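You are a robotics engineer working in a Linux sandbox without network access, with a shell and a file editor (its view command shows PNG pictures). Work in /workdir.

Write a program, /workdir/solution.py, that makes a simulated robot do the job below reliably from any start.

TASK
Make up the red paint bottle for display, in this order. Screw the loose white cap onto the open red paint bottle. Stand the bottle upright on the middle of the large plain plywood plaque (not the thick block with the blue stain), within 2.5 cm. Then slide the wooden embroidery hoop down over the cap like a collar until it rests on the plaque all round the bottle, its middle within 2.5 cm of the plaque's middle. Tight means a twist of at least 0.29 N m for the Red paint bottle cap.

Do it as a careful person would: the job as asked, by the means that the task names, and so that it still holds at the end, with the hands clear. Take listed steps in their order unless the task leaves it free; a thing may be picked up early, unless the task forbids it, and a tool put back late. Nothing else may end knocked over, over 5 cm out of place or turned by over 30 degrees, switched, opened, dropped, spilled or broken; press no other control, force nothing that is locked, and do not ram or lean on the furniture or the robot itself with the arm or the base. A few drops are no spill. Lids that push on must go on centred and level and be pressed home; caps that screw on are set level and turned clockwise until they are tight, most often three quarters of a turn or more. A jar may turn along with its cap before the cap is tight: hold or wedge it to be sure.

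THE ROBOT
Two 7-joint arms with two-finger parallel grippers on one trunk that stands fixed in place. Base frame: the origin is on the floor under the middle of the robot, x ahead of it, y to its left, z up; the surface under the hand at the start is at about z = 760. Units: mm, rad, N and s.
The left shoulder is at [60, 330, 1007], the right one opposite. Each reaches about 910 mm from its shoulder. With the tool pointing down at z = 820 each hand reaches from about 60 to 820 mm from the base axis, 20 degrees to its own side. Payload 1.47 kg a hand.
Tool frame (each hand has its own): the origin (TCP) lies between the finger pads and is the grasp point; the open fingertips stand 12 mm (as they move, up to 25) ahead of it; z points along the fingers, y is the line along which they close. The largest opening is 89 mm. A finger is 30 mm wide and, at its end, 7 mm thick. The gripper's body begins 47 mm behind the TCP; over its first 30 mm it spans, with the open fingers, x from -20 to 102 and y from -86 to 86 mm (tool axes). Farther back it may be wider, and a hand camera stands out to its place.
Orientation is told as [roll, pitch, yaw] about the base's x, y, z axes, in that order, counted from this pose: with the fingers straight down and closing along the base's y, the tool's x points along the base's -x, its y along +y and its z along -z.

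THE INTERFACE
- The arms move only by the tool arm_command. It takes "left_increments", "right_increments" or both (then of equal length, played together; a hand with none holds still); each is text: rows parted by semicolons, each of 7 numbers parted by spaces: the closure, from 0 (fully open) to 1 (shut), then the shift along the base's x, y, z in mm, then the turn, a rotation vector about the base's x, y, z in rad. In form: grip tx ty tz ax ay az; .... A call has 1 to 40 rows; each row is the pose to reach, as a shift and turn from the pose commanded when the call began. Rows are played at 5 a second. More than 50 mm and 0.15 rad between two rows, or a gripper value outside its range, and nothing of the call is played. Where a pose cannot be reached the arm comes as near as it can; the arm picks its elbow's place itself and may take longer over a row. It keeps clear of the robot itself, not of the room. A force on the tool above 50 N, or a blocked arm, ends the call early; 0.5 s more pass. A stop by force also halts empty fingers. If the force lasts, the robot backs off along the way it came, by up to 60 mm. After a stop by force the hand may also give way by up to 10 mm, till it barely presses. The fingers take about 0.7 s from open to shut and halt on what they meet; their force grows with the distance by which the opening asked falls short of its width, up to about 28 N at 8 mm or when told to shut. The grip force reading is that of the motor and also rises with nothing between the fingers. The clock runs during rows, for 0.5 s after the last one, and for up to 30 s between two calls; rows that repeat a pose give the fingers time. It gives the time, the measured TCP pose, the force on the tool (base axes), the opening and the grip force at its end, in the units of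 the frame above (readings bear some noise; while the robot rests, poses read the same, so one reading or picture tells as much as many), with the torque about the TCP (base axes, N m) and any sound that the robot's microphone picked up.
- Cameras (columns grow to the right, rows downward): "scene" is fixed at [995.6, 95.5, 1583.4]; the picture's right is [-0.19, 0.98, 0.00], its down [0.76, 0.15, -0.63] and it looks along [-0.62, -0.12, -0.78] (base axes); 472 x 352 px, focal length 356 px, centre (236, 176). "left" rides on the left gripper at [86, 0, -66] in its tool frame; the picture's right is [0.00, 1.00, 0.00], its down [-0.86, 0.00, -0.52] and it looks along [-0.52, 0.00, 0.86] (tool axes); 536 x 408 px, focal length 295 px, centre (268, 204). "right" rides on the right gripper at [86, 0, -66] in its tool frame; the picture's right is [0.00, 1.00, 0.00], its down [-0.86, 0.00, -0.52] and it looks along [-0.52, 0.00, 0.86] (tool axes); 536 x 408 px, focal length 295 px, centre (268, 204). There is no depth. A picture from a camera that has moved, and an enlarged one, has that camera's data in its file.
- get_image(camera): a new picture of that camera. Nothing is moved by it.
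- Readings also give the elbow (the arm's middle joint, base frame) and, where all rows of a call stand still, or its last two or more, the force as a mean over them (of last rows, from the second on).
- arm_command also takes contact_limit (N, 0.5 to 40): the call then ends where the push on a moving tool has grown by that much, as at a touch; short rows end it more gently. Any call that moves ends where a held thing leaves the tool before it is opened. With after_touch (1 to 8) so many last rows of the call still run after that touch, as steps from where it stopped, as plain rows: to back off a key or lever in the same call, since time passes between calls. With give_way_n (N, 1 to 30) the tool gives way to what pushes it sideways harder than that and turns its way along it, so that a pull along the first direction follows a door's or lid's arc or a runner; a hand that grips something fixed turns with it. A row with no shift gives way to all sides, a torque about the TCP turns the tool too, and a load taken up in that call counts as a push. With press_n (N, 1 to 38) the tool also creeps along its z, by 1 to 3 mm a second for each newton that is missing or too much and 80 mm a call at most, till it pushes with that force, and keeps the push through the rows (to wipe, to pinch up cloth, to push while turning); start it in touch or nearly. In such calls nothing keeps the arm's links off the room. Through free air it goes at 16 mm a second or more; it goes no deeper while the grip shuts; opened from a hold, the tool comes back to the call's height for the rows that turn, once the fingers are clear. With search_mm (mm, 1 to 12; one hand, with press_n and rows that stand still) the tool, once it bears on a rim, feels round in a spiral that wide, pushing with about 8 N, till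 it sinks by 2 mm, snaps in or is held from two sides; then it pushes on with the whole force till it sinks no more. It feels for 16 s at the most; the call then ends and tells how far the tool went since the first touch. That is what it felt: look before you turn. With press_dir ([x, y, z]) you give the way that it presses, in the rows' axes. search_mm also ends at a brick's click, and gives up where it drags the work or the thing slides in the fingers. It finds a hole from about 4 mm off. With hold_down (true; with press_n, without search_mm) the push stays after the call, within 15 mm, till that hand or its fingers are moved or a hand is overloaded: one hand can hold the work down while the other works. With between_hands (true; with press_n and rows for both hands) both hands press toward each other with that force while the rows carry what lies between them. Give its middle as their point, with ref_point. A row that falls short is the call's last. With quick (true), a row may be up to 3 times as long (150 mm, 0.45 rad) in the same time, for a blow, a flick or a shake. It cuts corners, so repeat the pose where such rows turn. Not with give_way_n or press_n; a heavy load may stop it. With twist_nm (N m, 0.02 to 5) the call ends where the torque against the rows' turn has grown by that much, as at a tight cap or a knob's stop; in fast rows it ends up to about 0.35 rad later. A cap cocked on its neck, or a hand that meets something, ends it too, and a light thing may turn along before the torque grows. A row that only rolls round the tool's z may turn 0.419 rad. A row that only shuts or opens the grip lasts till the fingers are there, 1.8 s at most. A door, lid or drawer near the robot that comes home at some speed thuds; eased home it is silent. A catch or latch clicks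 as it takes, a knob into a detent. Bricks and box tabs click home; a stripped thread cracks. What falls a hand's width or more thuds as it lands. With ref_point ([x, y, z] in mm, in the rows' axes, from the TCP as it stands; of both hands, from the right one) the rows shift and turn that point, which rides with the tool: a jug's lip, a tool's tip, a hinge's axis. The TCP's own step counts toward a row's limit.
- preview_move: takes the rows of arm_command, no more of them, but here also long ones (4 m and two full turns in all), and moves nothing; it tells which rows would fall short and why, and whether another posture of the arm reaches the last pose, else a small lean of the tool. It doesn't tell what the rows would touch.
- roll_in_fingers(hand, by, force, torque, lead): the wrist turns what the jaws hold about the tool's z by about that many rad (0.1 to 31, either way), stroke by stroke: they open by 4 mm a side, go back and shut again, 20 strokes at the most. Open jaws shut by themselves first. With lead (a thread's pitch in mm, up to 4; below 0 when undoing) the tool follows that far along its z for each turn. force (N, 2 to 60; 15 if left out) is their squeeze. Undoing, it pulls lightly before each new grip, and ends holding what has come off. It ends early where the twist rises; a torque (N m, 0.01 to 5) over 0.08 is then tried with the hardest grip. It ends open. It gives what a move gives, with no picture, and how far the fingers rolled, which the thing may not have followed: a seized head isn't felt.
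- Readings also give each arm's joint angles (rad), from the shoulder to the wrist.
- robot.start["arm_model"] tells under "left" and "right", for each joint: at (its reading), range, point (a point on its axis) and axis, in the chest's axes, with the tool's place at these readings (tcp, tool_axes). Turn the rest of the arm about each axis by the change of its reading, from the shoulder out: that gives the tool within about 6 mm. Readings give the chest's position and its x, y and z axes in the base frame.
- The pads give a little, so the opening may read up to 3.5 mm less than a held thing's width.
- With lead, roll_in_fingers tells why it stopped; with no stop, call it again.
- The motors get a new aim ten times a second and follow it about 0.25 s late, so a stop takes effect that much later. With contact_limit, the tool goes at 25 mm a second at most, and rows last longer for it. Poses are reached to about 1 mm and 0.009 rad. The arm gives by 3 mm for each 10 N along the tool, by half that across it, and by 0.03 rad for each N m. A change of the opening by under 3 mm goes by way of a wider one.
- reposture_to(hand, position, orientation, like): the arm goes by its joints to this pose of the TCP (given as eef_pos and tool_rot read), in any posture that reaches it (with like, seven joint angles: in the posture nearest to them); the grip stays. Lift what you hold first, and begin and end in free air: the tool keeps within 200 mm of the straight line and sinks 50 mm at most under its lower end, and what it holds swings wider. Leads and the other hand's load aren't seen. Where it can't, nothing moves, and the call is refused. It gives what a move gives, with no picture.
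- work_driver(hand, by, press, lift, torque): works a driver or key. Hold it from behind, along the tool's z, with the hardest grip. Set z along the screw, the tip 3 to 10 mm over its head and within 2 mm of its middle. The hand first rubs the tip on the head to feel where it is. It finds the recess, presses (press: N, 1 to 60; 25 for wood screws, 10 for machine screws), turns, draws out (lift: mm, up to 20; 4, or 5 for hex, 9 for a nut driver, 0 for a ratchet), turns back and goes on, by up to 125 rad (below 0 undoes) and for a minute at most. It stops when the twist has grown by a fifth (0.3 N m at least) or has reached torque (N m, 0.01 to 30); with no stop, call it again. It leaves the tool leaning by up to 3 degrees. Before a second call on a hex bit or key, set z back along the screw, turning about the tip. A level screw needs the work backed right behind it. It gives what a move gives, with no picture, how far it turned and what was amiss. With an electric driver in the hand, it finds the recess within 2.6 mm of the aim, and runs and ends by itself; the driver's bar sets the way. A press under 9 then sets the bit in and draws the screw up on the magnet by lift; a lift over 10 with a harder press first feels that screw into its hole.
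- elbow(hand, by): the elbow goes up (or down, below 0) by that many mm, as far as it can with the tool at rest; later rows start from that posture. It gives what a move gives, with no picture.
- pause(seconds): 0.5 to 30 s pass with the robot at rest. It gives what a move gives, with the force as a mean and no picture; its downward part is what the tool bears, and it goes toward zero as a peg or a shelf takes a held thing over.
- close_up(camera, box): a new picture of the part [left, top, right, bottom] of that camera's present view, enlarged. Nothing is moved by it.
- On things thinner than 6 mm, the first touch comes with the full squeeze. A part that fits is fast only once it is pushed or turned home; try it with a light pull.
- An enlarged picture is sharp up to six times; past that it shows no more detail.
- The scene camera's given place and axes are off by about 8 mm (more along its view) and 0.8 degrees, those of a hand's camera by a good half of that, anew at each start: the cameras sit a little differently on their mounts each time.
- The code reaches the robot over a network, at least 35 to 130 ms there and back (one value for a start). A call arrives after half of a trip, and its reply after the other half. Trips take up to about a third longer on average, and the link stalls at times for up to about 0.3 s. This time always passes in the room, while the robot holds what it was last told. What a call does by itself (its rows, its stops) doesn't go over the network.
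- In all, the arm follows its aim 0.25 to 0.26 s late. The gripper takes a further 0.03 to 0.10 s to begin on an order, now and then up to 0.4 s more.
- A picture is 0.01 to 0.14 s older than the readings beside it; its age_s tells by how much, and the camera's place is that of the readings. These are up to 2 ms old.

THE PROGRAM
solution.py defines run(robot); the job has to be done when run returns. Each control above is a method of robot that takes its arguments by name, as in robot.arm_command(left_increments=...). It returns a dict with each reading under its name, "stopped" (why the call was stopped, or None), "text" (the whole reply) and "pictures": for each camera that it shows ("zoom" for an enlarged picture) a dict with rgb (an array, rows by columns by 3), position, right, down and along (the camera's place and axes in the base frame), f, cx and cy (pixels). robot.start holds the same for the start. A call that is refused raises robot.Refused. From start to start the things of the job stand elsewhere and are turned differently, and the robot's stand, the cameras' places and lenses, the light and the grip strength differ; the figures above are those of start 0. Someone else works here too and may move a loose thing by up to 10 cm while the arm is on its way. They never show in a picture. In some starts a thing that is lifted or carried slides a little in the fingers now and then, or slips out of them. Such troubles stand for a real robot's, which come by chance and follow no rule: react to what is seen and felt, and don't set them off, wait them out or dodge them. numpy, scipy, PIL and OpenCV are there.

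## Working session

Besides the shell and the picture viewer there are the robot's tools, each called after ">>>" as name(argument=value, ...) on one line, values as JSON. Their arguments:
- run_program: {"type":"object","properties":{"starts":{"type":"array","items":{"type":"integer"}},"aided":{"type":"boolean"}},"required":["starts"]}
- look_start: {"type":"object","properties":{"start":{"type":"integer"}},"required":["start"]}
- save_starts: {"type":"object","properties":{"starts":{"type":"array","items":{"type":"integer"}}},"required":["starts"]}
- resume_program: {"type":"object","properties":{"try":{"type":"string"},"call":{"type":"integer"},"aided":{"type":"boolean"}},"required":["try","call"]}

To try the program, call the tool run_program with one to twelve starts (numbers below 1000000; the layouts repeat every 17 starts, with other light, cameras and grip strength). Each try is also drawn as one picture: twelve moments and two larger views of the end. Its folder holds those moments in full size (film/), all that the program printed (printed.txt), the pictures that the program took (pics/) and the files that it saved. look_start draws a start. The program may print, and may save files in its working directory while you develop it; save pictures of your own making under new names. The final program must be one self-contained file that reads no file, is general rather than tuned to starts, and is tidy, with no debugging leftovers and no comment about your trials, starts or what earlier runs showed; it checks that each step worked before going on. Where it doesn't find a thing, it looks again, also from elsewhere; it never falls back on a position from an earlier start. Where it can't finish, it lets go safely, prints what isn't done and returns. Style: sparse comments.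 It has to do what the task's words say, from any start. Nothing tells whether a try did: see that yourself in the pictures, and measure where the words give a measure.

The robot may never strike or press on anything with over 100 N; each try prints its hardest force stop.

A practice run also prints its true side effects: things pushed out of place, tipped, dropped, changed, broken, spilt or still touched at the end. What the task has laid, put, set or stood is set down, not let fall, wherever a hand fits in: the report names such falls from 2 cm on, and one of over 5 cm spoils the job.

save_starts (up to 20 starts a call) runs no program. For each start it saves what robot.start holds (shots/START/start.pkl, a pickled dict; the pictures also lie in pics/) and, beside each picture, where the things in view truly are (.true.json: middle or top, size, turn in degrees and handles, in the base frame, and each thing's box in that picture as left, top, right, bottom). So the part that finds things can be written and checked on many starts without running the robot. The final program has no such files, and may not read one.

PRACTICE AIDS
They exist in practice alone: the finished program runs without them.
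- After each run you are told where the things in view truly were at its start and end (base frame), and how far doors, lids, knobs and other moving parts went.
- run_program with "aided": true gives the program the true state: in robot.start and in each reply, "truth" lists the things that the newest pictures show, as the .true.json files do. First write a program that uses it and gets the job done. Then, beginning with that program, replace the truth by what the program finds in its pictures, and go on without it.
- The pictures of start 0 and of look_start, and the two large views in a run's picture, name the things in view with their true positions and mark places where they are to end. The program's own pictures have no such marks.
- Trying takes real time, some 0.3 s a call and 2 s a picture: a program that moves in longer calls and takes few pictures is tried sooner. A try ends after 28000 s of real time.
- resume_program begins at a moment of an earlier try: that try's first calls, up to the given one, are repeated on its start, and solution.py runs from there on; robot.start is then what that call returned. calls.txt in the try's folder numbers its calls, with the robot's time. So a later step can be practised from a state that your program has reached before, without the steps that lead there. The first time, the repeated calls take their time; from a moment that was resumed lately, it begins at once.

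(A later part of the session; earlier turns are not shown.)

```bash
        if bottle.capped:
            return holds[0] if holds else None
        best, grip = None, self.things["cap"].p + CAP_GRIP * UP
        for hold in holds[:4]:
            around = np.vstack([bottle.balls, hand_balls(*side_pose(bottle, hold.azimuth), WIDTHS["bottle"]),
                                left.balls(hold.q_left)]) + (0, 0, 0, 8)
            around = np.vstack([around, self.things["hoop"].balls]) if "hoop" in self.things else around
            for swing in sorted(rad(np.arange(-160, 161, 20)), key=lambda swing: abs(swing - STROKE)):
                R = aim(hold.azimuth + swing)
                cost = (hold.cost + 0.4 * abs(swing - STROKE) + self.reluctance("cap", self.right, hold.azimuth + swing)
                        + self.crowding([(grip + z * UP, R) for z in (0, 40, 80, STANDOFF)], 52, around, clutter))
                if cost < (best.cost if best else np.inf):
                    q, strain = right.follow(hold.q_right, [(over + 60 * UP, aim(hold.azimuth)),
                                                            (grip + STANDOFF * UP, R), (grip, R)])
                    if cost + strain < (best.cost if best else np.inf):
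                        best = hold._replace(cost=cost + strain, pick=hold.azimuth + swing, q_right=q)
        return best

    def free_spots(self, kind):
        """Shifts that take a thing to empty table within easy reach, the handiest first."""
        thing, clutter = self.things[kind], self.eyes.clutter
        others = np.vstack([other.balls for name, other in self.things.items() if name != kind])
        handy = (self.left.arm.shoulder + self.right.arm.shoulder) / 2 + (410, -170 if kind == "cap" else -50, 0)
        spots = SPOTS[self.bare & (norm((SPOTS - handy)[:, :2], axis=1) < 330)]
        shifts = []
        for spot in sorted(spots, key=lambda spot: apart(spot, handy) + 0.6 * apart(spot, thing.p)):
            shift = at_height(spot - thing.middle, TABLE - self.eyes.floor(thing.middle)[2])
            balls = thing.moved(shift).balls
            if (norm(shift) > 40 and all(norm(shift - other) > 35 for other in shifts)
                    and gap(balls, clutter) > 15 and gap(balls, others) > (30 if kind == "hoop" else 65)):
                shifts.append(shift)
                yield shift


class Job:
    def __init__(self, robot):
        self.link = Link(robot)
        self.hands = self.left, self.right = Hand(self.link, "left"), Hand(self.link, "right")
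        self.eyes = Eyes(self.link, self.hands)
        self.things, self.plan = self.eyes.things, Planner(self.eyes)
        self.tight, self.placed, self.placings, self.attempt = False, set(), [], None

    def other(self, hand):
        return self.right if hand is self.left else self.left

    @property
    def top(self):
        return self.things["plaque"].p + PLAQUE_H * UP

    # Looking

    def survey(self):
        """Find all things: from where the hands are, then from other places."""
        if "bottle" in self.things and len(self.eyes.bottle_states) > 1:
            self.things["bottle"] = self.things["bottle"].moved(0)
        views = self.eyes.all_views()
        for kind in KINDS:
            if kind == "cap" and self.things["bottle"].capped:
                self.things.pop("cap", None)
            elif not self.eyes.find(views, kind):
                self.look_around(kind)
                views = self.eyes.all_views()

    def look_around(self, kind):
        spots = list(box((420, 640, 820), (-300, 0, 300), (TABLE,)))
        if kind in self.things:
            spots = [self.things[kind].p] + sorted(spots, key=lambda spot: apart(spot, self.things[kind].p))
        for spot in [None] + spots:
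            self.park()
            if spot is not None:
                hand = self.left if spot[1] > 0 else self.right
                out = bearing(spot - hand.arm.shoulder)
                reach = np.clip(apart(spot, hand.arm.shoulder) - 70, 400, 660)
                p, R = at_height(hand.arm.shoulder + reach * heading(out), TABLE + 220), aim(out, LEAN)
                q = hand.arm.posture(p, R)
                if q is None:
                    continue
                hand.travel(p, R, q)
            if self.eyes.find(self.eyes.all_views(), kind):
                return
        raise GiveUp(f"the {kind} is nowhere to be seen")

    def confirm(self, kind, hand, within):
        """Look closely at a thing, which must still be as it was planned for."""
        old = self.things[kind]
        if not self.eyes.locate(self.eyes.close_views(hand)[0], kind):
            self.eyes.doubts.append((kind, old.p))
            raise Retry(f"the {kind} is not where it was")
        new = self.things[kind]
        if apart(new.middle, old.middle) > within or new.axis @ old.axis < 0.85 or new.capped != old.capped:
            raise Retry(f"the {kind} is not as it was")
        return new

    def follow_plaque(self, hand, *kinds):
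        """Make sure of the plaque and what stands on it while a hand carries something."""
        view = self.eyes.close_views(hand)[0]
        if not all([self.eyes.locate(view, kind) for kind in kinds]):
            self.link.pause(2)
            views = self.eyes.all_views()
            if not all([self.eyes.find(views, kind) for kind in kinds]):
                raise Retry("the plaque is out of sight")

    # Carrying

    def park(self):
        for hand in sorted(self.hands, key=lambda hand: -hand.p[2]):
            hand.park()

    def carry(self, hand, p, R=None, speed=110.0, **options):
        stopped = hand.move(p, R, speed=speed, spin=0.45, ease=True, **options)
        self.check_load(hand)
        if stopped or norm(p - hand.p) > 6:
            raise Retry(f"the {hand.load.kind} could not be carried on ({stopped or 'out of reach'})")

    def check_load(self, hand):
        self.things[hand.load.kind] = hand.carried
        if not hand.gripping:
            raise Retry(f"the {hand.load.kind} slipped out of the fingers")

    def place_load(self, hand, p, **options):
        """Bring the load's underside to this point, standing upright."""
        thing = hand.carried
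        w = levelling(thing.axis) * (thing.tilt > rad(3.5))
        if norm(w) > rad(30):
            raise Retry(f"the {thing.kind} has turned in the fingers")
        goal = p + turn(w) @ (hand.p - thing.p), turn(w) @ hand.R
        self.carry(hand, *goal, **options)
        return goal

    def haul(self, hand, p, R, lift, before_crossing=None):
        """Carry the load until it hangs over this pose: low at first, higher where it must be."""
        tall = self.other(hand).balls
        if hand.load.kind != "bottle":
            tall = np.vstack([tall, self.things["bottle"].balls])

        def way(z):
            w = turn_between(hand.R, R)
            return [(at_height(hand.p + (p - hand.p) * t, z), turn(w * t) @ hand.R) for t in np.linspace(0, 1, 17)]

        def room(pose):
            load = hand.load.moved(*pose, np.zeros(3))
            return gap(np.vstack([hand_balls(*pose, hand.width), load.balls]), tall)

        z = max(hand.origin[0][2] + lift, p[2] + min(lift, 17), hand.p[2])
        rooms = [room(pose) for pose in way(z)]
        blocked = next((k for k, each in enumerate(rooms) if each < min(rooms[0] - 3, 40)), None)
        if blocked is None or blocked > 2:
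            self.carry(hand, at_height(hand.p, z))
            self.carry(hand, *way(z)[-1 if blocked is None else blocked - 1])
        if blocked is not None:
            while z < TABLE + 260 and min(room(pose) for pose in way(z)[1:]) < 12:
                z += 8
            self.carry(hand, at_height(hand.p, z))
            if before_crossing:
                return before_crossing()
            self.carry(hand, at_height(p, z), R)

    def pick(self, kind, move):
        hand, grip, begin = move.hand, move.grip, move.begin
        self.attempt = kind, hand, begin
        self.other(hand).park()
        standing, opening = kind == "bottle" and not self.things[kind].lying, WIDTHS[kind] + SPARE[kind]
        hand.open(OPENING if standing else opening)
        p, R = grip_pose(self.things[kind].middle, grip, begin, grip.tilt)
        hand.travel(p - STANDOFF * R[:, 2], R, move.q)
        for within, back in ((30, 45), (10, 0))[:1 if kind == "cap" else 2]:
            thing = self.confirm(kind, hand, within)
            begin = begin if grip.facing is None else bearing(thing.axis) - grip.facing
            p, R = grip_pose(thing.middle, grip, begin, grip.tilt)
            if on_clasp(thing, grip, R):
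                raise Retry("the hoop's clasp is in the way")
            if back:
                hand.go(p - back * R[:, 2], R)
        if standing:
            hand.go(p, R, speed=60)
            hand.open(WIDTHS[kind] + 12)
        else:
            hand.go(p + 16 * UP, R, speed=60)
            hand.settle(p + 16 * UP, R, 1.0)
            if not hand.touch(-30 * UP):
                raise Retry(f"the fingers found nothing to rest on beside the {kind}")
            hand.shift((0.7 + (tip_reach(WIDTHS[kind]) - tip_reach(opening)) * np.cos(grip.tilt)) * UP)
        self.placed.discard(kind)
        if not hand.shut(WIDTHS[kind]):
            raise Retry(f"the fingers did not get hold of the {kind}")
        hand.note_load(thing.moved(R[:, 1] * ((hand.p + R @ grip.inside - thing.middle) @ R[:, 1])))
        return hand

    def put_down(self, hand, z):
        """Lower the load till it is felt to rest, with the TCP at about this height, and let go."""
        if hand.p[2] > z + 16:
            self.carry(hand, at_height(hand.p, z + 14), speed=60)
        met = hand.touch((z - 22 - hand.p[2]) * UP, 2.5)
        self.check_load(hand)
        if not met:
            raise Retry(f"the {hand.load.kind} found nothing to rest on")
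        thing, spare = hand.carried, SPARE[hand.load.kind]
        hand.open(hand.grip_width + 7)
        hand.open(hand.grip_width + 0.7 * spare)
        hand.shift(-45 * hand.R[:, 2], speed=60)
        hand.open()
        hand.shift((45 - STANDOFF) * hand.R[:, 2])
        poses = resting(thing.kind, self.eyes.floor(thing.middle), thing.capped)
        self.things[thing.kind] = max(poses, key=lambda pose: pose.axis @ thing.axis)

    def look_at_result(self, kind, hand):
        if not self.eyes.locate(self.eyes.close_views(hand)[0], kind):
            raise Retry(f"the {kind} did not stay where it was put")

    def relocate(self, kind, suits=lambda thing: True):
        """Take a thing to a free spot within easy reach."""
        thing, tried = self.things[kind], 0
        for shift in self.plan.free_spots(kind):
            tried += 1
            if tried > 12:
                break
            move = suits(thing.moved(shift)) and self.plan.move(kind, thing.middle + shift, 30)
            if move:
                path = np.vstack([thing.moved(shift * t).balls for t in np.linspace(0, 1, 12)])
                clear = gap(path, np.vstack([self.plan.obstacles(kind), self.eyes.clutter])) > 8
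                hand = self.pick(kind, move)
                p, R = grip_pose(thing.middle + shift, move.grip, move.end, move.grip.end_tilt)
                self.haul(hand, p, R, 4 if clear and thing.kind == "bottle" else 28)
                self.put_down(hand, p[2])
                return self.look_at_result(kind, hand)
        raise GiveUp(f"no hand can bring the {kind} within easy reach")

    def tip_up(self, kind):
        """Turn a fallen bottle or cap a quarter turn toward upright."""
        thing = self.things[kind]
        goal = self.eyes.floor(thing.middle) + (MIDDLES[kind] if thing.lying else RADII[kind]) * UP
        move = self.plan.move(kind, goal, 30, tipping=True)
        if move is None:
            return self.relocate(kind)
        hand = self.pick(kind, move)
        azimuth = bearing(np.cross(UP, hand.R[:, 1]))
        middle = at_height(hand.carried.middle, goal[2] + 20)
        self.carry(hand, hand.p + middle - hand.carried.middle)
        for tilt in np.linspace(move.grip.tilt, move.grip.end_tilt, 3)[1:]:
            self.carry(hand, *grip_pose(middle, move.grip, azimuth, tilt))
        hand.origin = hand.p - 20 * UP, hand.R
        self.put_down(hand, hand.p[2] - 20)
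        self.look_at_result(kind, hand)

    def let_go(self):
        """Put back what is still held, open the hands and stand clear."""
        for hand in sorted(self.hands, key=lambda hand: -hand.p[2]):
            try:
                if hand.gripping:
                    self.haul(hand, *hand.origin, 20)
                    self.put_down(hand, hand.origin[0][2])
            except Retry:
                if hand.gripping:
                    hand.touch(-150 * UP, 3, 25)
            if hand.p[2] < TABLE + 150:
                hand.open(hand.width + 20)
                hand.shift(15 * UP - 65 * hand.R[:, 2], speed=80)
            hand.open()
            hand.park()

    # Capping

    def hold_bottle(self, azimuth, q):
        hand, back = self.left, 25 * UP - 70 * heading(azimuth)
        self.attempt = "bottle", hand, azimuth
        hand.open()
        p, R = side_pose(self.things["bottle"], azimuth)
        hand.travel(p + back + 120 * UP, R, q)
        hand.go(side_pose(self.confirm("bottle", hand, 30), azimuth)[0] + back, R)
        p, _ = side_pose(self.confirm("bottle", hand, 10), azimuth)
        hand.go(p + back / 2, R, speed=80)
        if hand.move(p, R, speed=25, contact_limit=4):
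            raise Retry("the left hand met something on its way to the bottle")
        bottle = self.confirm("bottle", hand, 8)
        hand.settle(*side_pose(bottle, azimuth), 1.0)
        hand.open(WIDTHS["bottle"] + 10)
        if not hand.shut(WIDTHS["bottle"]):
            raise Retry("the left hand did not get hold of the bottle")
        self.things["bottle"] = bottle.moved(R[:, 1] * ((hand.p - bottle.p) @ R[:, 1]))

    def take_cap(self, cap, R):
        """Come down on a cap from above and grip it."""
        hand, p = self.right, cap.p + CAP_GRIP * UP
        hand.go(p + 22 * UP, R)
        if hand.move(p, R, speed=25, contact_limit=4):
            raise Retry("the right hand met something on its way to the cap")
        hand.settle(p, R)
        if not hand.shut(WIDTHS["cap"]):
            raise Retry("the right hand did not get hold of the cap")
        hand.note_load(cap.moved(R[:, 1] * ((hand.p - cap.p) @ R[:, 1])))

    def fetch_cap(self, plan):
        """Take the cap from the table and hold it a little above the neck."""
        hand, R = self.right, aim(plan.pick)
        self.attempt = "cap", hand, plan.pick
        hand.open(52)
        hand.travel(self.things["cap"].p + (CAP_GRIP + STANDOFF) * UP, R, plan.q_right)
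        self.take_cap(self.confirm("cap", hand, 20), R)
        over, R = self.things["bottle"].p + (BOTTLE_H + CAP_GRIP + 35) * UP, aim(plan.azimuth)
        try:
            self.haul(hand, at_height(over, hand.p[2]), R, 16)
            self.carry(hand, over, R)
            self.place_load(hand, self.confirm("bottle", hand, 8).p + (BOTTLE_H + 9) * UP, speed=60)
        finally:
            self.eyes.bottle_states = (False, True)

    def retake_cap(self, plan):
        """Grip a cap that sits loose on the neck."""
        hand, R = self.right, aim(plan.azimuth)
        hand.open(52)
        hand.travel(self.things["bottle"].p + (BOTTLE_H + 90) * UP, R, plan.q_right)
        self.take_cap(self.cap_on_neck(self.right, self.left), R)

    def cap_on_neck(self, *hands):
        cap = Thing("cap", self.things["bottle"].p + (BOTTLE_H - 6) * UP)
        views, (x, y, _) = self.eyes.close_views(*hands), np.eye(3)
        freedom = motions(("shift", 3 * UP), ("turn", rad(4) * x), ("turn", rad(4) * y), ("shift", x), ("shift", y))
        shift, R, support, _ = fit(views, [view.hidden for view in views], cap.pieces, cap.middle, freedom)
        if support < 0.35:
            raise Retry("the cap is not on the neck")
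        return cap.moved(shift, R)

    def seat_cap(self):
        """Let the cap down over the neck until it sits on the thread."""
        hand, neck = self.right, self.things["bottle"].p + BOTTLE_H * UP
        for _ in range(3):
            if hand.carried.p[2] < neck[2] - 3:
                return
            if hand.carried.p[2] < neck[2] + 6 and hand.touch((neck[2] + 8 - hand.carried.p[2]) * UP, 6):
                return self.check_load(hand)
            seen = self.eyes.held(hand, self.left)
            self.check_load(hand)
            if not seen:
                raise Retry("the cap sits askew in the fingers")
            hand.settle(*self.place_load(hand, neck + 4 * UP, speed=40), 0.5)
            hand.touch(-16 * UP, 4)
            self.check_load(hand)
            if hand.carried.p[2] > neck[2] - 3:
                hand.play([(1.0, (0, 0, 0), (0, 0, 0))] * 2, press_n=5, search_mm=4)
                self.check_load(hand)
        if hand.carried.p[2] > neck[2] - 3:
            raise Retry("the cap did not go over the neck")

    def regrip(self, p, azimuth):
        """Let go of the cap and take it again at this pose."""
        hand = self.right
        d, w = p - hand.p, turn_between(hand.R, aim(azimuth))
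        loose, n = 1 - (WIDTHS["cap"] + 9) / OPENING, int(norm(w) / 0.14) + 1
        rows = [(loose, (0, 0, 0), (0, 0, 0))] * 2
        rows += [(loose, d * k / n, w * k / n) for k in range(1, n + 1)] + [(loose, d, w)]
        hand.play(rows + [(1.0, d, w)] * 3)
        if abs(hand.width - WIDTHS["cap"]) > 3.5:
            raise Retry("the cap is not on the neck")

    def screw_cap(self, azimuth):
        hand, seat, turned = self.right, self.right.carried.p, 0.0
        hand.load = None

        def angle():
            return wrap(bearing(hand.R[:, 0]) - azimuth)

        def stroke(by, **options):
            nonlocal turned
            before = angle()
            stopped = hand.shift(-UP * PITCH * by / (2 * np.pi), -UP * by, **options)
            turned += before - angle()
            return stopped

        def tighten():
            twists = [0.0]
            while twists[-1] < TWIST_AIM and angle() > -STROKE:
                stroke(np.clip((TWIST_AIM - twists[-1]) / 3, 0.04, 0.08), hold=3)
                twists.append(float(hand.reading("ft_torque")[2] - self.left.reading("ft_torque")[2]) / 2)
            return twists[-1] >= TWIST_AIM or np.median(twists[-5:]) > TIGHT + 0.03

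        snug = stroke(STROKE, press_n=4, twist_nm=0.2, ref_point=(seat - hand.p).tolist())
        for _ in range(20):
            z = max(seat[2] - PITCH * turned / (2 * np.pi), self.things["bottle"].p[2] + CAPPED_H - CAP_H)
            self.regrip(at_height(self.things["bottle"].p, z + CAP_GRIP), azimuth + STROKE)
            if snug and tighten():
                return
            snug = not snug and stroke(2 * STROKE, spin=0.5, twist_nm=0.2)
        raise Retry("the cap turns without getting tight")

    def cap_bottle(self):
        bottle = self.things["bottle"]
        plan = self.plan.capping(bottle)
        if plan is None:
            if not bottle.capped and apart(self.things["cap"].p, self.right.arm.shoulder) > 700:
                return self.relocate("cap")
            try:
                return self.relocate("bottle", self.plan.capping)
            except GiveUp:
                if bottle.capped:
                    raise
                return self.relocate("cap")
        self.right.park()
        self.hold_bottle(plan.azimuth, plan.q_left)
        if bottle.capped:
            self.retake_cap(plan)
        else:
            self.fetch_cap(plan)
        self.seat_cap()
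        self.screw_cap(plan.azimuth)
        self.right.open(50)
        self.right.shift(70 * UP, speed=80)
        cap = self.cap_on_neck(self.right, self.left)
        if cap.p[2] - bottle.p[2] > CAPPED_H - CAP_H + 3 or cap.tilt > rad(9):
            raise Retry("the cap is not down on its seat")
        self.tight, self.eyes.bottle_states = True, (True,)
        self.things["bottle"] = Thing("bottle", self.things["bottle"].p, capped=True)
        self.things.pop("cap", None)
        self.right.rise(TABLE + 250)
        self.left.open()
        self.left.shift(25 * UP - 70 * heading(plan.azimuth), speed=100)
        self.left.rise(TABLE + 190)

    # Making up the display

    def check_placing(self, kind, hand, good):
        """Look at what has been set on the plaque; it counts if near its middle."""
        view = self.eyes.close_views(hand)[0]
        if not (self.eyes.locate(view, kind) and self.eyes.locate(view, "plaque")):
            raise Retry(f"the {kind} did not stay on the plaque")
        self.placings.append(kind)
        if apart(self.things[kind].p, self.top) < good + 4 * (self.placings.count(kind) - 1):
            self.placed.add(kind)

    def stand_bottle(self):
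        middle = self.top + MIDDLES["bottle"] * UP
        move = self.plan.move("bottle", middle, 30)
        if move is None:
            return self.relocate("bottle")
        hand = self.pick("bottle", move)
        for _ in range(3):
            p, R = grip_pose(self.top + MIDDLES["bottle"] * UP, move.grip, move.end, LEAN)
            self.haul(hand, p - 95 * heading(move.end), R, 17)
            self.follow_plaque(hand, "plaque")
            self.eyes.held(hand)
            aimed = self.top
            self.place_load(hand, aimed + 17 * UP)
            plaque = self.eyes.track(self.eyes.close_views(hand)[0], self.things["plaque"])
            if plaque and apart(plaque.p, aimed) < 4:
                break
        else:
            raise Retry("the plaque does not stay in its place")
        self.eyes.held(hand)
        self.place_load(hand, self.top + 10 * UP, speed=60)
        self.put_down(hand, hand.p[2] - 10)
        self.check_placing("bottle", hand, 7)

    def collar(self):
        bottle = self.things["bottle"]
        move = self.plan.move("hoop", self.top + TUBE_R * UP, CAPPED_H + 25)
        if move is None:
            return self.relocate("hoop")
        hand = self.pick("hoop", move)

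        def hover(height, **options):
            seen = self.eyes.held(hand)
            self.check_load(hand)
            if not seen:
                raise Retry("the hoop sits askew in the fingers")
            if hand.carried.tilt > rad(5):
                self.place_load(hand, hand.carried.p, speed=60)
            self.place_load(hand, self.top + height * UP, **options)

        def look_again():
            self.follow_plaque(hand, "bottle", "plaque")
            if not self.in_place("bottle"):
                raise Retry("the bottle is no longer on the middle of the plaque")

        if apart(hand.carried.p, bottle.p) < HOOP_R - BOTTLE_R:
            self.carry(hand, hand.p + 20 * UP, speed=60)
        else:
            p, R = grip_pose(self.top + TUBE_R * UP, move.grip, move.end, LEAN)
            self.haul(hand, at_height(p, hand.p[2]), R, 30, look_again)
            self.carry(hand, at_height(hand.p, p[2] + CAPPED_H + 20))
            hover(CAPPED_H + 20)
            self.carry(hand, hand.p, R)
            look_again()
            hover(CAPPED_H + 20)
        hover(14, speed=50)
        hover(9, speed=50)
        self.put_down(hand, hand.p[2] - 9)
        self.check_placing("hoop", hand, 6)

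    def in_place(self, kind):
        thing = self.things[kind]
        return kind in self.placed and thing.upright and apart(thing.p, self.top) < 20

    def step(self):
        """Do the next thing that is still to be done; false once there is none."""
        bottle, hoop = self.things["bottle"], self.things["hoop"]
        if not self.in_place("bottle") and (apart(hoop.p, self.top) < HOOP_R + 45 and self.tight
                                            or apart(hoop.p, bottle.middle) < HOOP_R + BOTTLE_R):
            self.relocate("hoop")
        elif not bottle.upright:
            self.tip_up("bottle")
        elif not self.tight:
            if bottle.capped or self.things["cap"].upright:
                self.cap_bottle()
            else:
                self.tip_up("cap")
        elif not self.in_place("bottle"):
            self.placed.discard("hoop")
            self.stand_bottle()
        elif not self.in_place("hoop"):
            self.collar()
        else:
            self.park()
            self.survey()
            return not (self.in_place("bottle") and self.in_place("hoop"))
        return True

    def undone(self):
        steps = (("screwing on the cap", self.tight), ("standing the bottle on the plaque", "bottle" in self.placed),
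                 ("laying the hoop round it", "hoop" in self.placed))
        return ", ".join(name for name, done in steps if not done) or "the last check"

    def do(self):
        fresh = False
        for _ in range(30):
            try:
                if not fresh:
                    self.let_go() if self.things else None
                    self.survey()
                fresh = True
                if not self.step():
                    return
            except Retry as trouble:
                print(f"Trouble: {trouble}.")
                self.plan.failures += [self.attempt] if self.attempt else []
                fresh, self.attempt = False, None
        raise GiveUp("too many tries")


def run(robot):
    job = Job(robot)
    try:
        job.do()
        print("The bottle is capped, stands on the plaque and wears the hoop.")
    except GiveUp as reason:
        print(f"Stopped because {reason}. Not done: {job.undone()}.")
        try:
            job.let_go()
        except Retry as trouble:
            print(f"The hands are not clear: {trouble}.")
E
cat > dev/build.sh <<'E'
#!/bin/bash
# build.sh [extra dev parts...]
cd /workdir/dev/src; cat a_head.py b_arm.py c_view.py d_things.py e_eyes.py f_job.py "$@" > /workdir/solution.py
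E
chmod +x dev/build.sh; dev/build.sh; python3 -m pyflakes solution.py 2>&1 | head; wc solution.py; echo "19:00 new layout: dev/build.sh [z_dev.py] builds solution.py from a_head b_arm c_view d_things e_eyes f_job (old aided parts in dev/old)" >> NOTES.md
```

```text
python3.13: No module named pyflakes
 1504  8693 71690 solution.py
```

```bash
cd /workdir && ls && ls dev dev/src && cat dev/build.sh && wc -l dev/src/*.py && cat dev/src/a_head.py dev/src/b_arm.py
```

```text
dev
pics
runs
shots
solution.py
start0
dev:
base.py
build.sh
grip.png
hands.png
k1.py
kin.py
m.png
mont.py
objs.png
old
plan_test.py
recs.py
scenes0.png
scenes12.png
scenes6.png
src
summ.py
summ2.py
t.py
vis.py

dev/src:
a_head.py
b_arm.py
c_view.py
d_things.py
e_eyes.py
f_job.py
#!/bin/bash
# build.sh [extra dev parts...]
cd /workdir/dev/src; cat a_head.py b_arm.py c_view.py d_things.py e_eyes.py f_job.py "$@" > /workdir/solution.py
   97 dev/src/a_head.py
  219 dev/src/b_arm.py
  153 dev/src/c_view.py
  173 dev/src/d_things.py
  191 dev/src/e_eyes.py
  671 dev/src/f_job.py
 1504 total
"""Cap the red paint bottle, stand it on the plywood plaque and collar it with the hoop."""
from collections import namedtuple

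import cv2
import numpy as np
from scipy import ndimage
from scipy.spatial.transform import Rotation

# Lengths in mm. A thing's place is the middle of its underside.
TABLE = 760.0
BOTTLE_R, BOTTLE_H, NECK_R = 19.0, 86.0, 10.7
CAP_R, CAP_H, CAPPED_H = 14.1, 14.0, 89.5
HOOP_R, TUBE_R = 59.6, 4.9
PLAQUE_SIZE, PLAQUE_H = (120.0, 80.0), 9.0
OPENING = 88.9
TIGHT, TWIST_AIM, PITCH = 0.29, 0.45, 3.0

UP = np.array([0.0, 0.0, 1.0])
TOOL_DOWN = np.diag([-1.0, 1.0, -1.0])
rad = np.radians
norm = np.linalg.norm


class Retry(Exception):
    """A step went wrong in a way that a new look and another go may mend."""


class GiveUp(Exception):
    """The job cannot be finished."""


def wrap(a):
    return (a + np.pi) % (2 * np.pi) - np.pi


def heading(a):
    return np.array([np.cos(a), np.sin(a), 0.0])


def bearing(v):
    return float(np.arctan2(v[1], v[0]))


def at_height(p, z):
    return np.array([p[0], p[1], z], float)


def apart(a, b):
    return float(np.hypot(a[0] - b[0], a[1] - b[1]))


def turn(v):
    return cv2.Rodrigues(np.array(v, float))[0]


def turn_between(a, b):
    return Rotation.from_matrix(b @ a.T).as_rotvec()


def levelling(axis):
    """The shortest turn that stands this axis upright."""
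    w = np.cross(axis, UP)
    return w * np.arctan2(norm(w), axis[2]) / max(norm(w), 1e-9)


def aim(azimuth, tilt=0.0):
    """Tool axes for fingers leaning from straight down toward the azimuth, camera on top."""
    z = np.sin(tilt) * heading(azimuth) - np.cos(tilt) * UP
    x = np.cos(tilt) * heading(azimuth) + np.sin(tilt) * UP
    return np.column_stack([x, np.cross(z, x), z])


def tip_reach(width):
    """How far the fingertips stand ahead of the TCP at this opening."""
    return float(np.interp(width, [0, 10, 28, 38, 52, 70, OPENING],
                           [24.5, 24.5, 24.2, 23.6, 22.0, 18.3, 12.0]))


def hand_balls(p, R, width):
    """The hand as rows of x, y, z, radius."""
    w, tip = width / 2, tip_reach(width)
    balls = [(0, 0, -70, 30), (0, 0, -110, 38), (0, 0, -160, 42), (0, 0, -210, 48),
             (90, 0, -84, 19), (60, 0, -104, 9), (-43, 0, -93, 19), (-43, 0, -108, 19)]
    for s in (-1, 1):
        balls += [(0, s * 28, -70, 27), (0, s * min(46 + w, 78), -43 - w / 3, 10),
                  (0, s * (w + 22), -34, 11), (0, s * (w + 8), -16, 13)]
        balls += [(x, s * (w + 4), tip - d, 7) for x in (-9, 9) for d in (6, 20)]
    balls = np.array(balls, float)
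    return np.column_stack([p + balls[:, :3] @ R.T, balls[:, 3]])


def gap(a, b):
    if not len(a) or not len(b):
        return np.inf
    return float((norm(a[:, None, :3] - b[None, :, :3], axis=2) - a[:, 3:] - b[:, 3]).min())


class Arm:
    """Kinematics of one arm, for choosing postures."""

    def __init__(self, start, name):
        model = start["arm_model"][name]
        axes, origin = np.array(start["chest axes"]).T, np.array(start["chest position"])
        self.at, self.limits = np.array(model["at"]), np.array(model["range"])
        self.points = np.array(model["point"]) @ axes.T + origin
        self.axes = np.array(model["axis"]) @ axes.T
        self.axes /= norm(self.axes, axis=1)[:, None]
        self.tcp = axes @ np.array(model["tcp"]) + origin
        self.tool = axes @ np.array(model["tool_axes"]).T
        self.shoulder = self.points[1]
        self.sense = np.sign(self.axes[0, 2])

    def forward(self, q):
        R, t = np.eye(3), np.zeros(3)
        points, axes = np.empty((7, 3)), np.empty((7, 3))
        for i in range(7):
            points[i], axes[i] = R @ self.points[i] + t, R @ self.axes[i]
            R = R @ turn(self.axes[i] * (q[i] - self.at[i]))
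            t = points[i] - R @ self.points[i]
        return R @ self.tcp + t, R @ self.tool, points, axes

    def balls(self, q):
        shoulder, elbow, wrist = self.forward(q)[2][[1, 3, 5]]
        line = np.vstack([np.linspace(shoulder, elbow, 5), np.linspace(elbow, wrist, 8)])
        return np.column_stack([line, np.full(len(line), 55.0)])

    def solve(self, p, R, q, steps=40):
        q = np.array(q, float)
        for _ in range(steps):
            p1, R1, points, axes = self.forward(q)
            error = np.r_[(p - p1) / 300, cv2.Rodrigues(R @ R1.T)[0].ravel()]
            if norm(error) < 2e-3:
                return q
            J = np.vstack([np.cross(axes, p1 - points).T / 300, axes.T])
            d = J.T @ np.linalg.solve(J @ J.T + 1e-3 * np.eye(6), error)
            q = np.clip(q + d * min(1, 0.4 / np.abs(d).max()), *self.limits.T)
        return None

    def strain(self, q):
        """How awkward a posture is; infinite where it is unsafe."""
        if q is None:
            return np.inf
        tcp, _, points, _ = self.forward(q)
        elbow, wrist = points[3], points[5]
        margin = np.minimum(q - self.limits[:, 0], self.limits[:, 1] - q).min()
        stretch = norm(wrist - self.shoulder)
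        trunk = min(apart(wrist, self.shoulder), apart(tcp, self.shoulder),
                    apart(wrist, (0, 0)), apart(wrist, self.shoulder * [1, -1, 1]))
        if (margin < 0.1 or stretch > 646 or trunk < 170 or q[3] > 2.85
                or wrist[2] < TABLE + 110 or elbow[2] < TABLE + 180 or apart(elbow, (0, 0)) < 160):
            return np.inf
        return (max(0, 0.6 - margin) * 3 + max(0, stretch - 600) / 30 + max(0, 280 - trunk) / 80
                + max(0, TABLE + 150 - wrist[2]) / 30 + 0.3 * abs(q[2]) + 0.1 * abs(q[4]))

    def posture(self, p, R):
        """An easy elbow-up posture for this pose, or None."""
        out = bearing(p - 247 * R[:, 2] - self.shoulder)
        roll = -self.sense * wrap(bearing(R[:, 0] + R[:, 2] * R[2, 0] / 2) - out)
        seeds = [[self.sense * out, 0.3, 0, 1.8, 0, 1.0, roll]]
        if R[2, 2] > -0.5:
            seeds = [[self.sense * out + s * 0.3, 0.6, -s * 0.45, 2.1, s * 2.1, 1.3, -s * 2.6]
                     for s in (1, -1)]
        best = min((self.solve(p, R, q) for q in seeds), key=self.strain)
        return best if np.isfinite(self.strain(best)) else None

    def follow(self, q, poses):
        """The last posture and the worst strain on straight lines through these poses."""
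        worst = self.strain(q)
        for p, R in poses:
            if not np.isfinite(worst):
                break
            p0, R0 = self.forward(q)[:2]
            w = turn_between(R0, R)
            n = int(max(norm(p - p0) / 70, norm(w) / 0.3)) + 1
            for k in range(1, n + 1):
                q = self.solve(p0 + (p - p0) * k / n, turn(w * k / n) @ R0, q, 12)
                worst = max(worst, self.strain(q))
                if not np.isfinite(worst):
                    break
        return q, worst


class Link:
    """The robot with its newest readings."""

    def __init__(self, robot):
        self.robot, self.now = robot, robot.start

    def call(self, control, **arguments):
        try:
            reply = getattr(self.robot, control)(**arguments)
        except self.robot.Refused as refusal:
            raise Retry(f"{control} was refused ({refusal})") from None
        if "left_eef_pos" in reply:
            self.now = reply
        return reply

    def pause(self, seconds):
        self.call("pause", seconds=seconds)


class Hand:
    def __init__(self, link, name):
        self.link, self.name = link, name
        self.arm = Arm(link.now, name)
        self.closure = 0.0
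        self.load = self.origin = self.grip_width = None

    def reading(self, key):
        return np.array(self.link.now[f"{self.name}_{key}"], float)

    @property
    def p(self):
        return self.reading("eef_pos")

    @property
    def R(self):
        return Rotation.from_euler("xyz", self.reading("tool_rot")).as_matrix() @ TOOL_DOWN

    @property
    def width(self):
        return float(self.reading("width"))

    @property
    def balls(self):
        return np.vstack([hand_balls(self.p, self.R, self.width), self.arm.balls(self.reading("joint angles"))])

    @property
    def carried(self):
        return self.load.moved(self.p, self.R, np.zeros(3))

    @property
    def gripping(self):
        return self.load is not None and self.width > self.grip_width - 4

    def note_load(self, thing):
        self.load = thing.moved(-self.p, self.R.T, self.p)

    def play(self, rows, **options):
        """Play rows of (closure, shift, turn); gives why the call stopped early, if it did."""
        text = ";".join(" ".join(f"{v:.4f}" for v in (c, *d, *w)) for c, d, w in rows)
        reply = self.link.call("arm_command", **{self.name + "_increments": text}, **options)
        self.closure = rows[-1][0]
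        return reply["stopped"]

    def shift(self, d=(0, 0, 0), w=(0, 0, 0), speed=200.0, spin=0.65, ease=False, hold=0, **options):
        d, w = np.array(d, float), np.array(w, float)
        n = int(max(norm(d) / speed, norm(w) / spin) * 5 * (1.5 if ease else 1)) + 1
        s = np.arange(n + 1) / n
        if ease:
            s = s * s * (3 - 2 * s)
        s = np.r_[s, np.ones(hold)]
        for i in range(0, len(s) - 1, 40):
            stopped = self.play([(self.closure, d * t, w * t) for t in s[i + 1:i + 41] - s[i]], **options)
            if stopped:
                return stopped
        return None

    def move(self, p, R=None, **options):
        return self.shift(p - self.p, (0, 0, 0) if R is None else turn_between(self.R, R), **options)

    def go(self, p, R=None, **options):
        stopped = self.move(p, R, **options)
        if stopped or norm(p - self.p) > 6:
            raise Retry(f"the {self.name} hand did not get there ({stopped or 'out of reach'})")

    def settle(self, p, R, within=0.7):
        for _ in range(3):
            d, w = p - self.p, turn_between(self.R, R)
            if norm(d) < within and norm(w) < 0.012:
                break
            self.shift(0.6 * d, 0.6 * w)

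    def touch(self, d, force=3.0, speed=12.0):
        """Feel along d; true where something was met."""
        return bool(self.shift(d, speed=speed, contact_limit=force))

    def open(self, width=OPENING):
        self.play([(float(np.clip(1 - width / OPENING, 0, 1)), (0, 0, 0), (0, 0, 0))] * 2)
        self.load = None

    def shut(self, expected):
        """Close the fingers; true where they hold something of about this width."""
        self.play([(1.0, (0, 0, 0), (0, 0, 0))] * 2)
        self.origin, self.grip_width = (self.p, self.R), self.width
        return abs(self.width - expected) < 3.8

    def rise(self, z):
        if self.p[2] < z - 5:
            self.move(at_height(self.p, z))

    def travel(self, p, R, q):
        """Go through free air, high over the table, to this pose in a posture like q."""
        for lift in (TABLE + 190, TABLE + 250, TABLE + 320):
            self.rise(lift)
            over = at_height(p, max(p[2], lift))
            goal = self.arm.solve(over, R, q)
            if goal is None:
                over, goal = p, q
            now = self.reading("joint angles")
            way = [hand_balls(*self.arm.forward(now + (goal - now) * t)[:2], OPENING)
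                   for t in np.linspace(0.1, 0.9, 9)]
            if min((b[:, 2] - b[:, 3]).min() for b in way) > TABLE + 125:
                break
        angles = Rotation.from_matrix(R @ TOOL_DOWN).as_euler("xyz")
        self.link.call("reposture_to", hand=self.name, position=over.tolist(),
                       orientation=angles.tolist(), like=goal.tolist())
        if norm(p - self.p) > 4:
            self.go(p, R)

    def park(self):
        """Stand aside, with the camera on the middle of the table."""
        side = np.sign(self.arm.shoulder[1])
        p, R = at_height(self.arm.shoulder + (320, side * 130, 0), TABLE + 320), aim(-side * rad(55), rad(48))
        if norm(p - self.p) > 20:
            self.travel(p, R, self.arm.posture(p, R))
```

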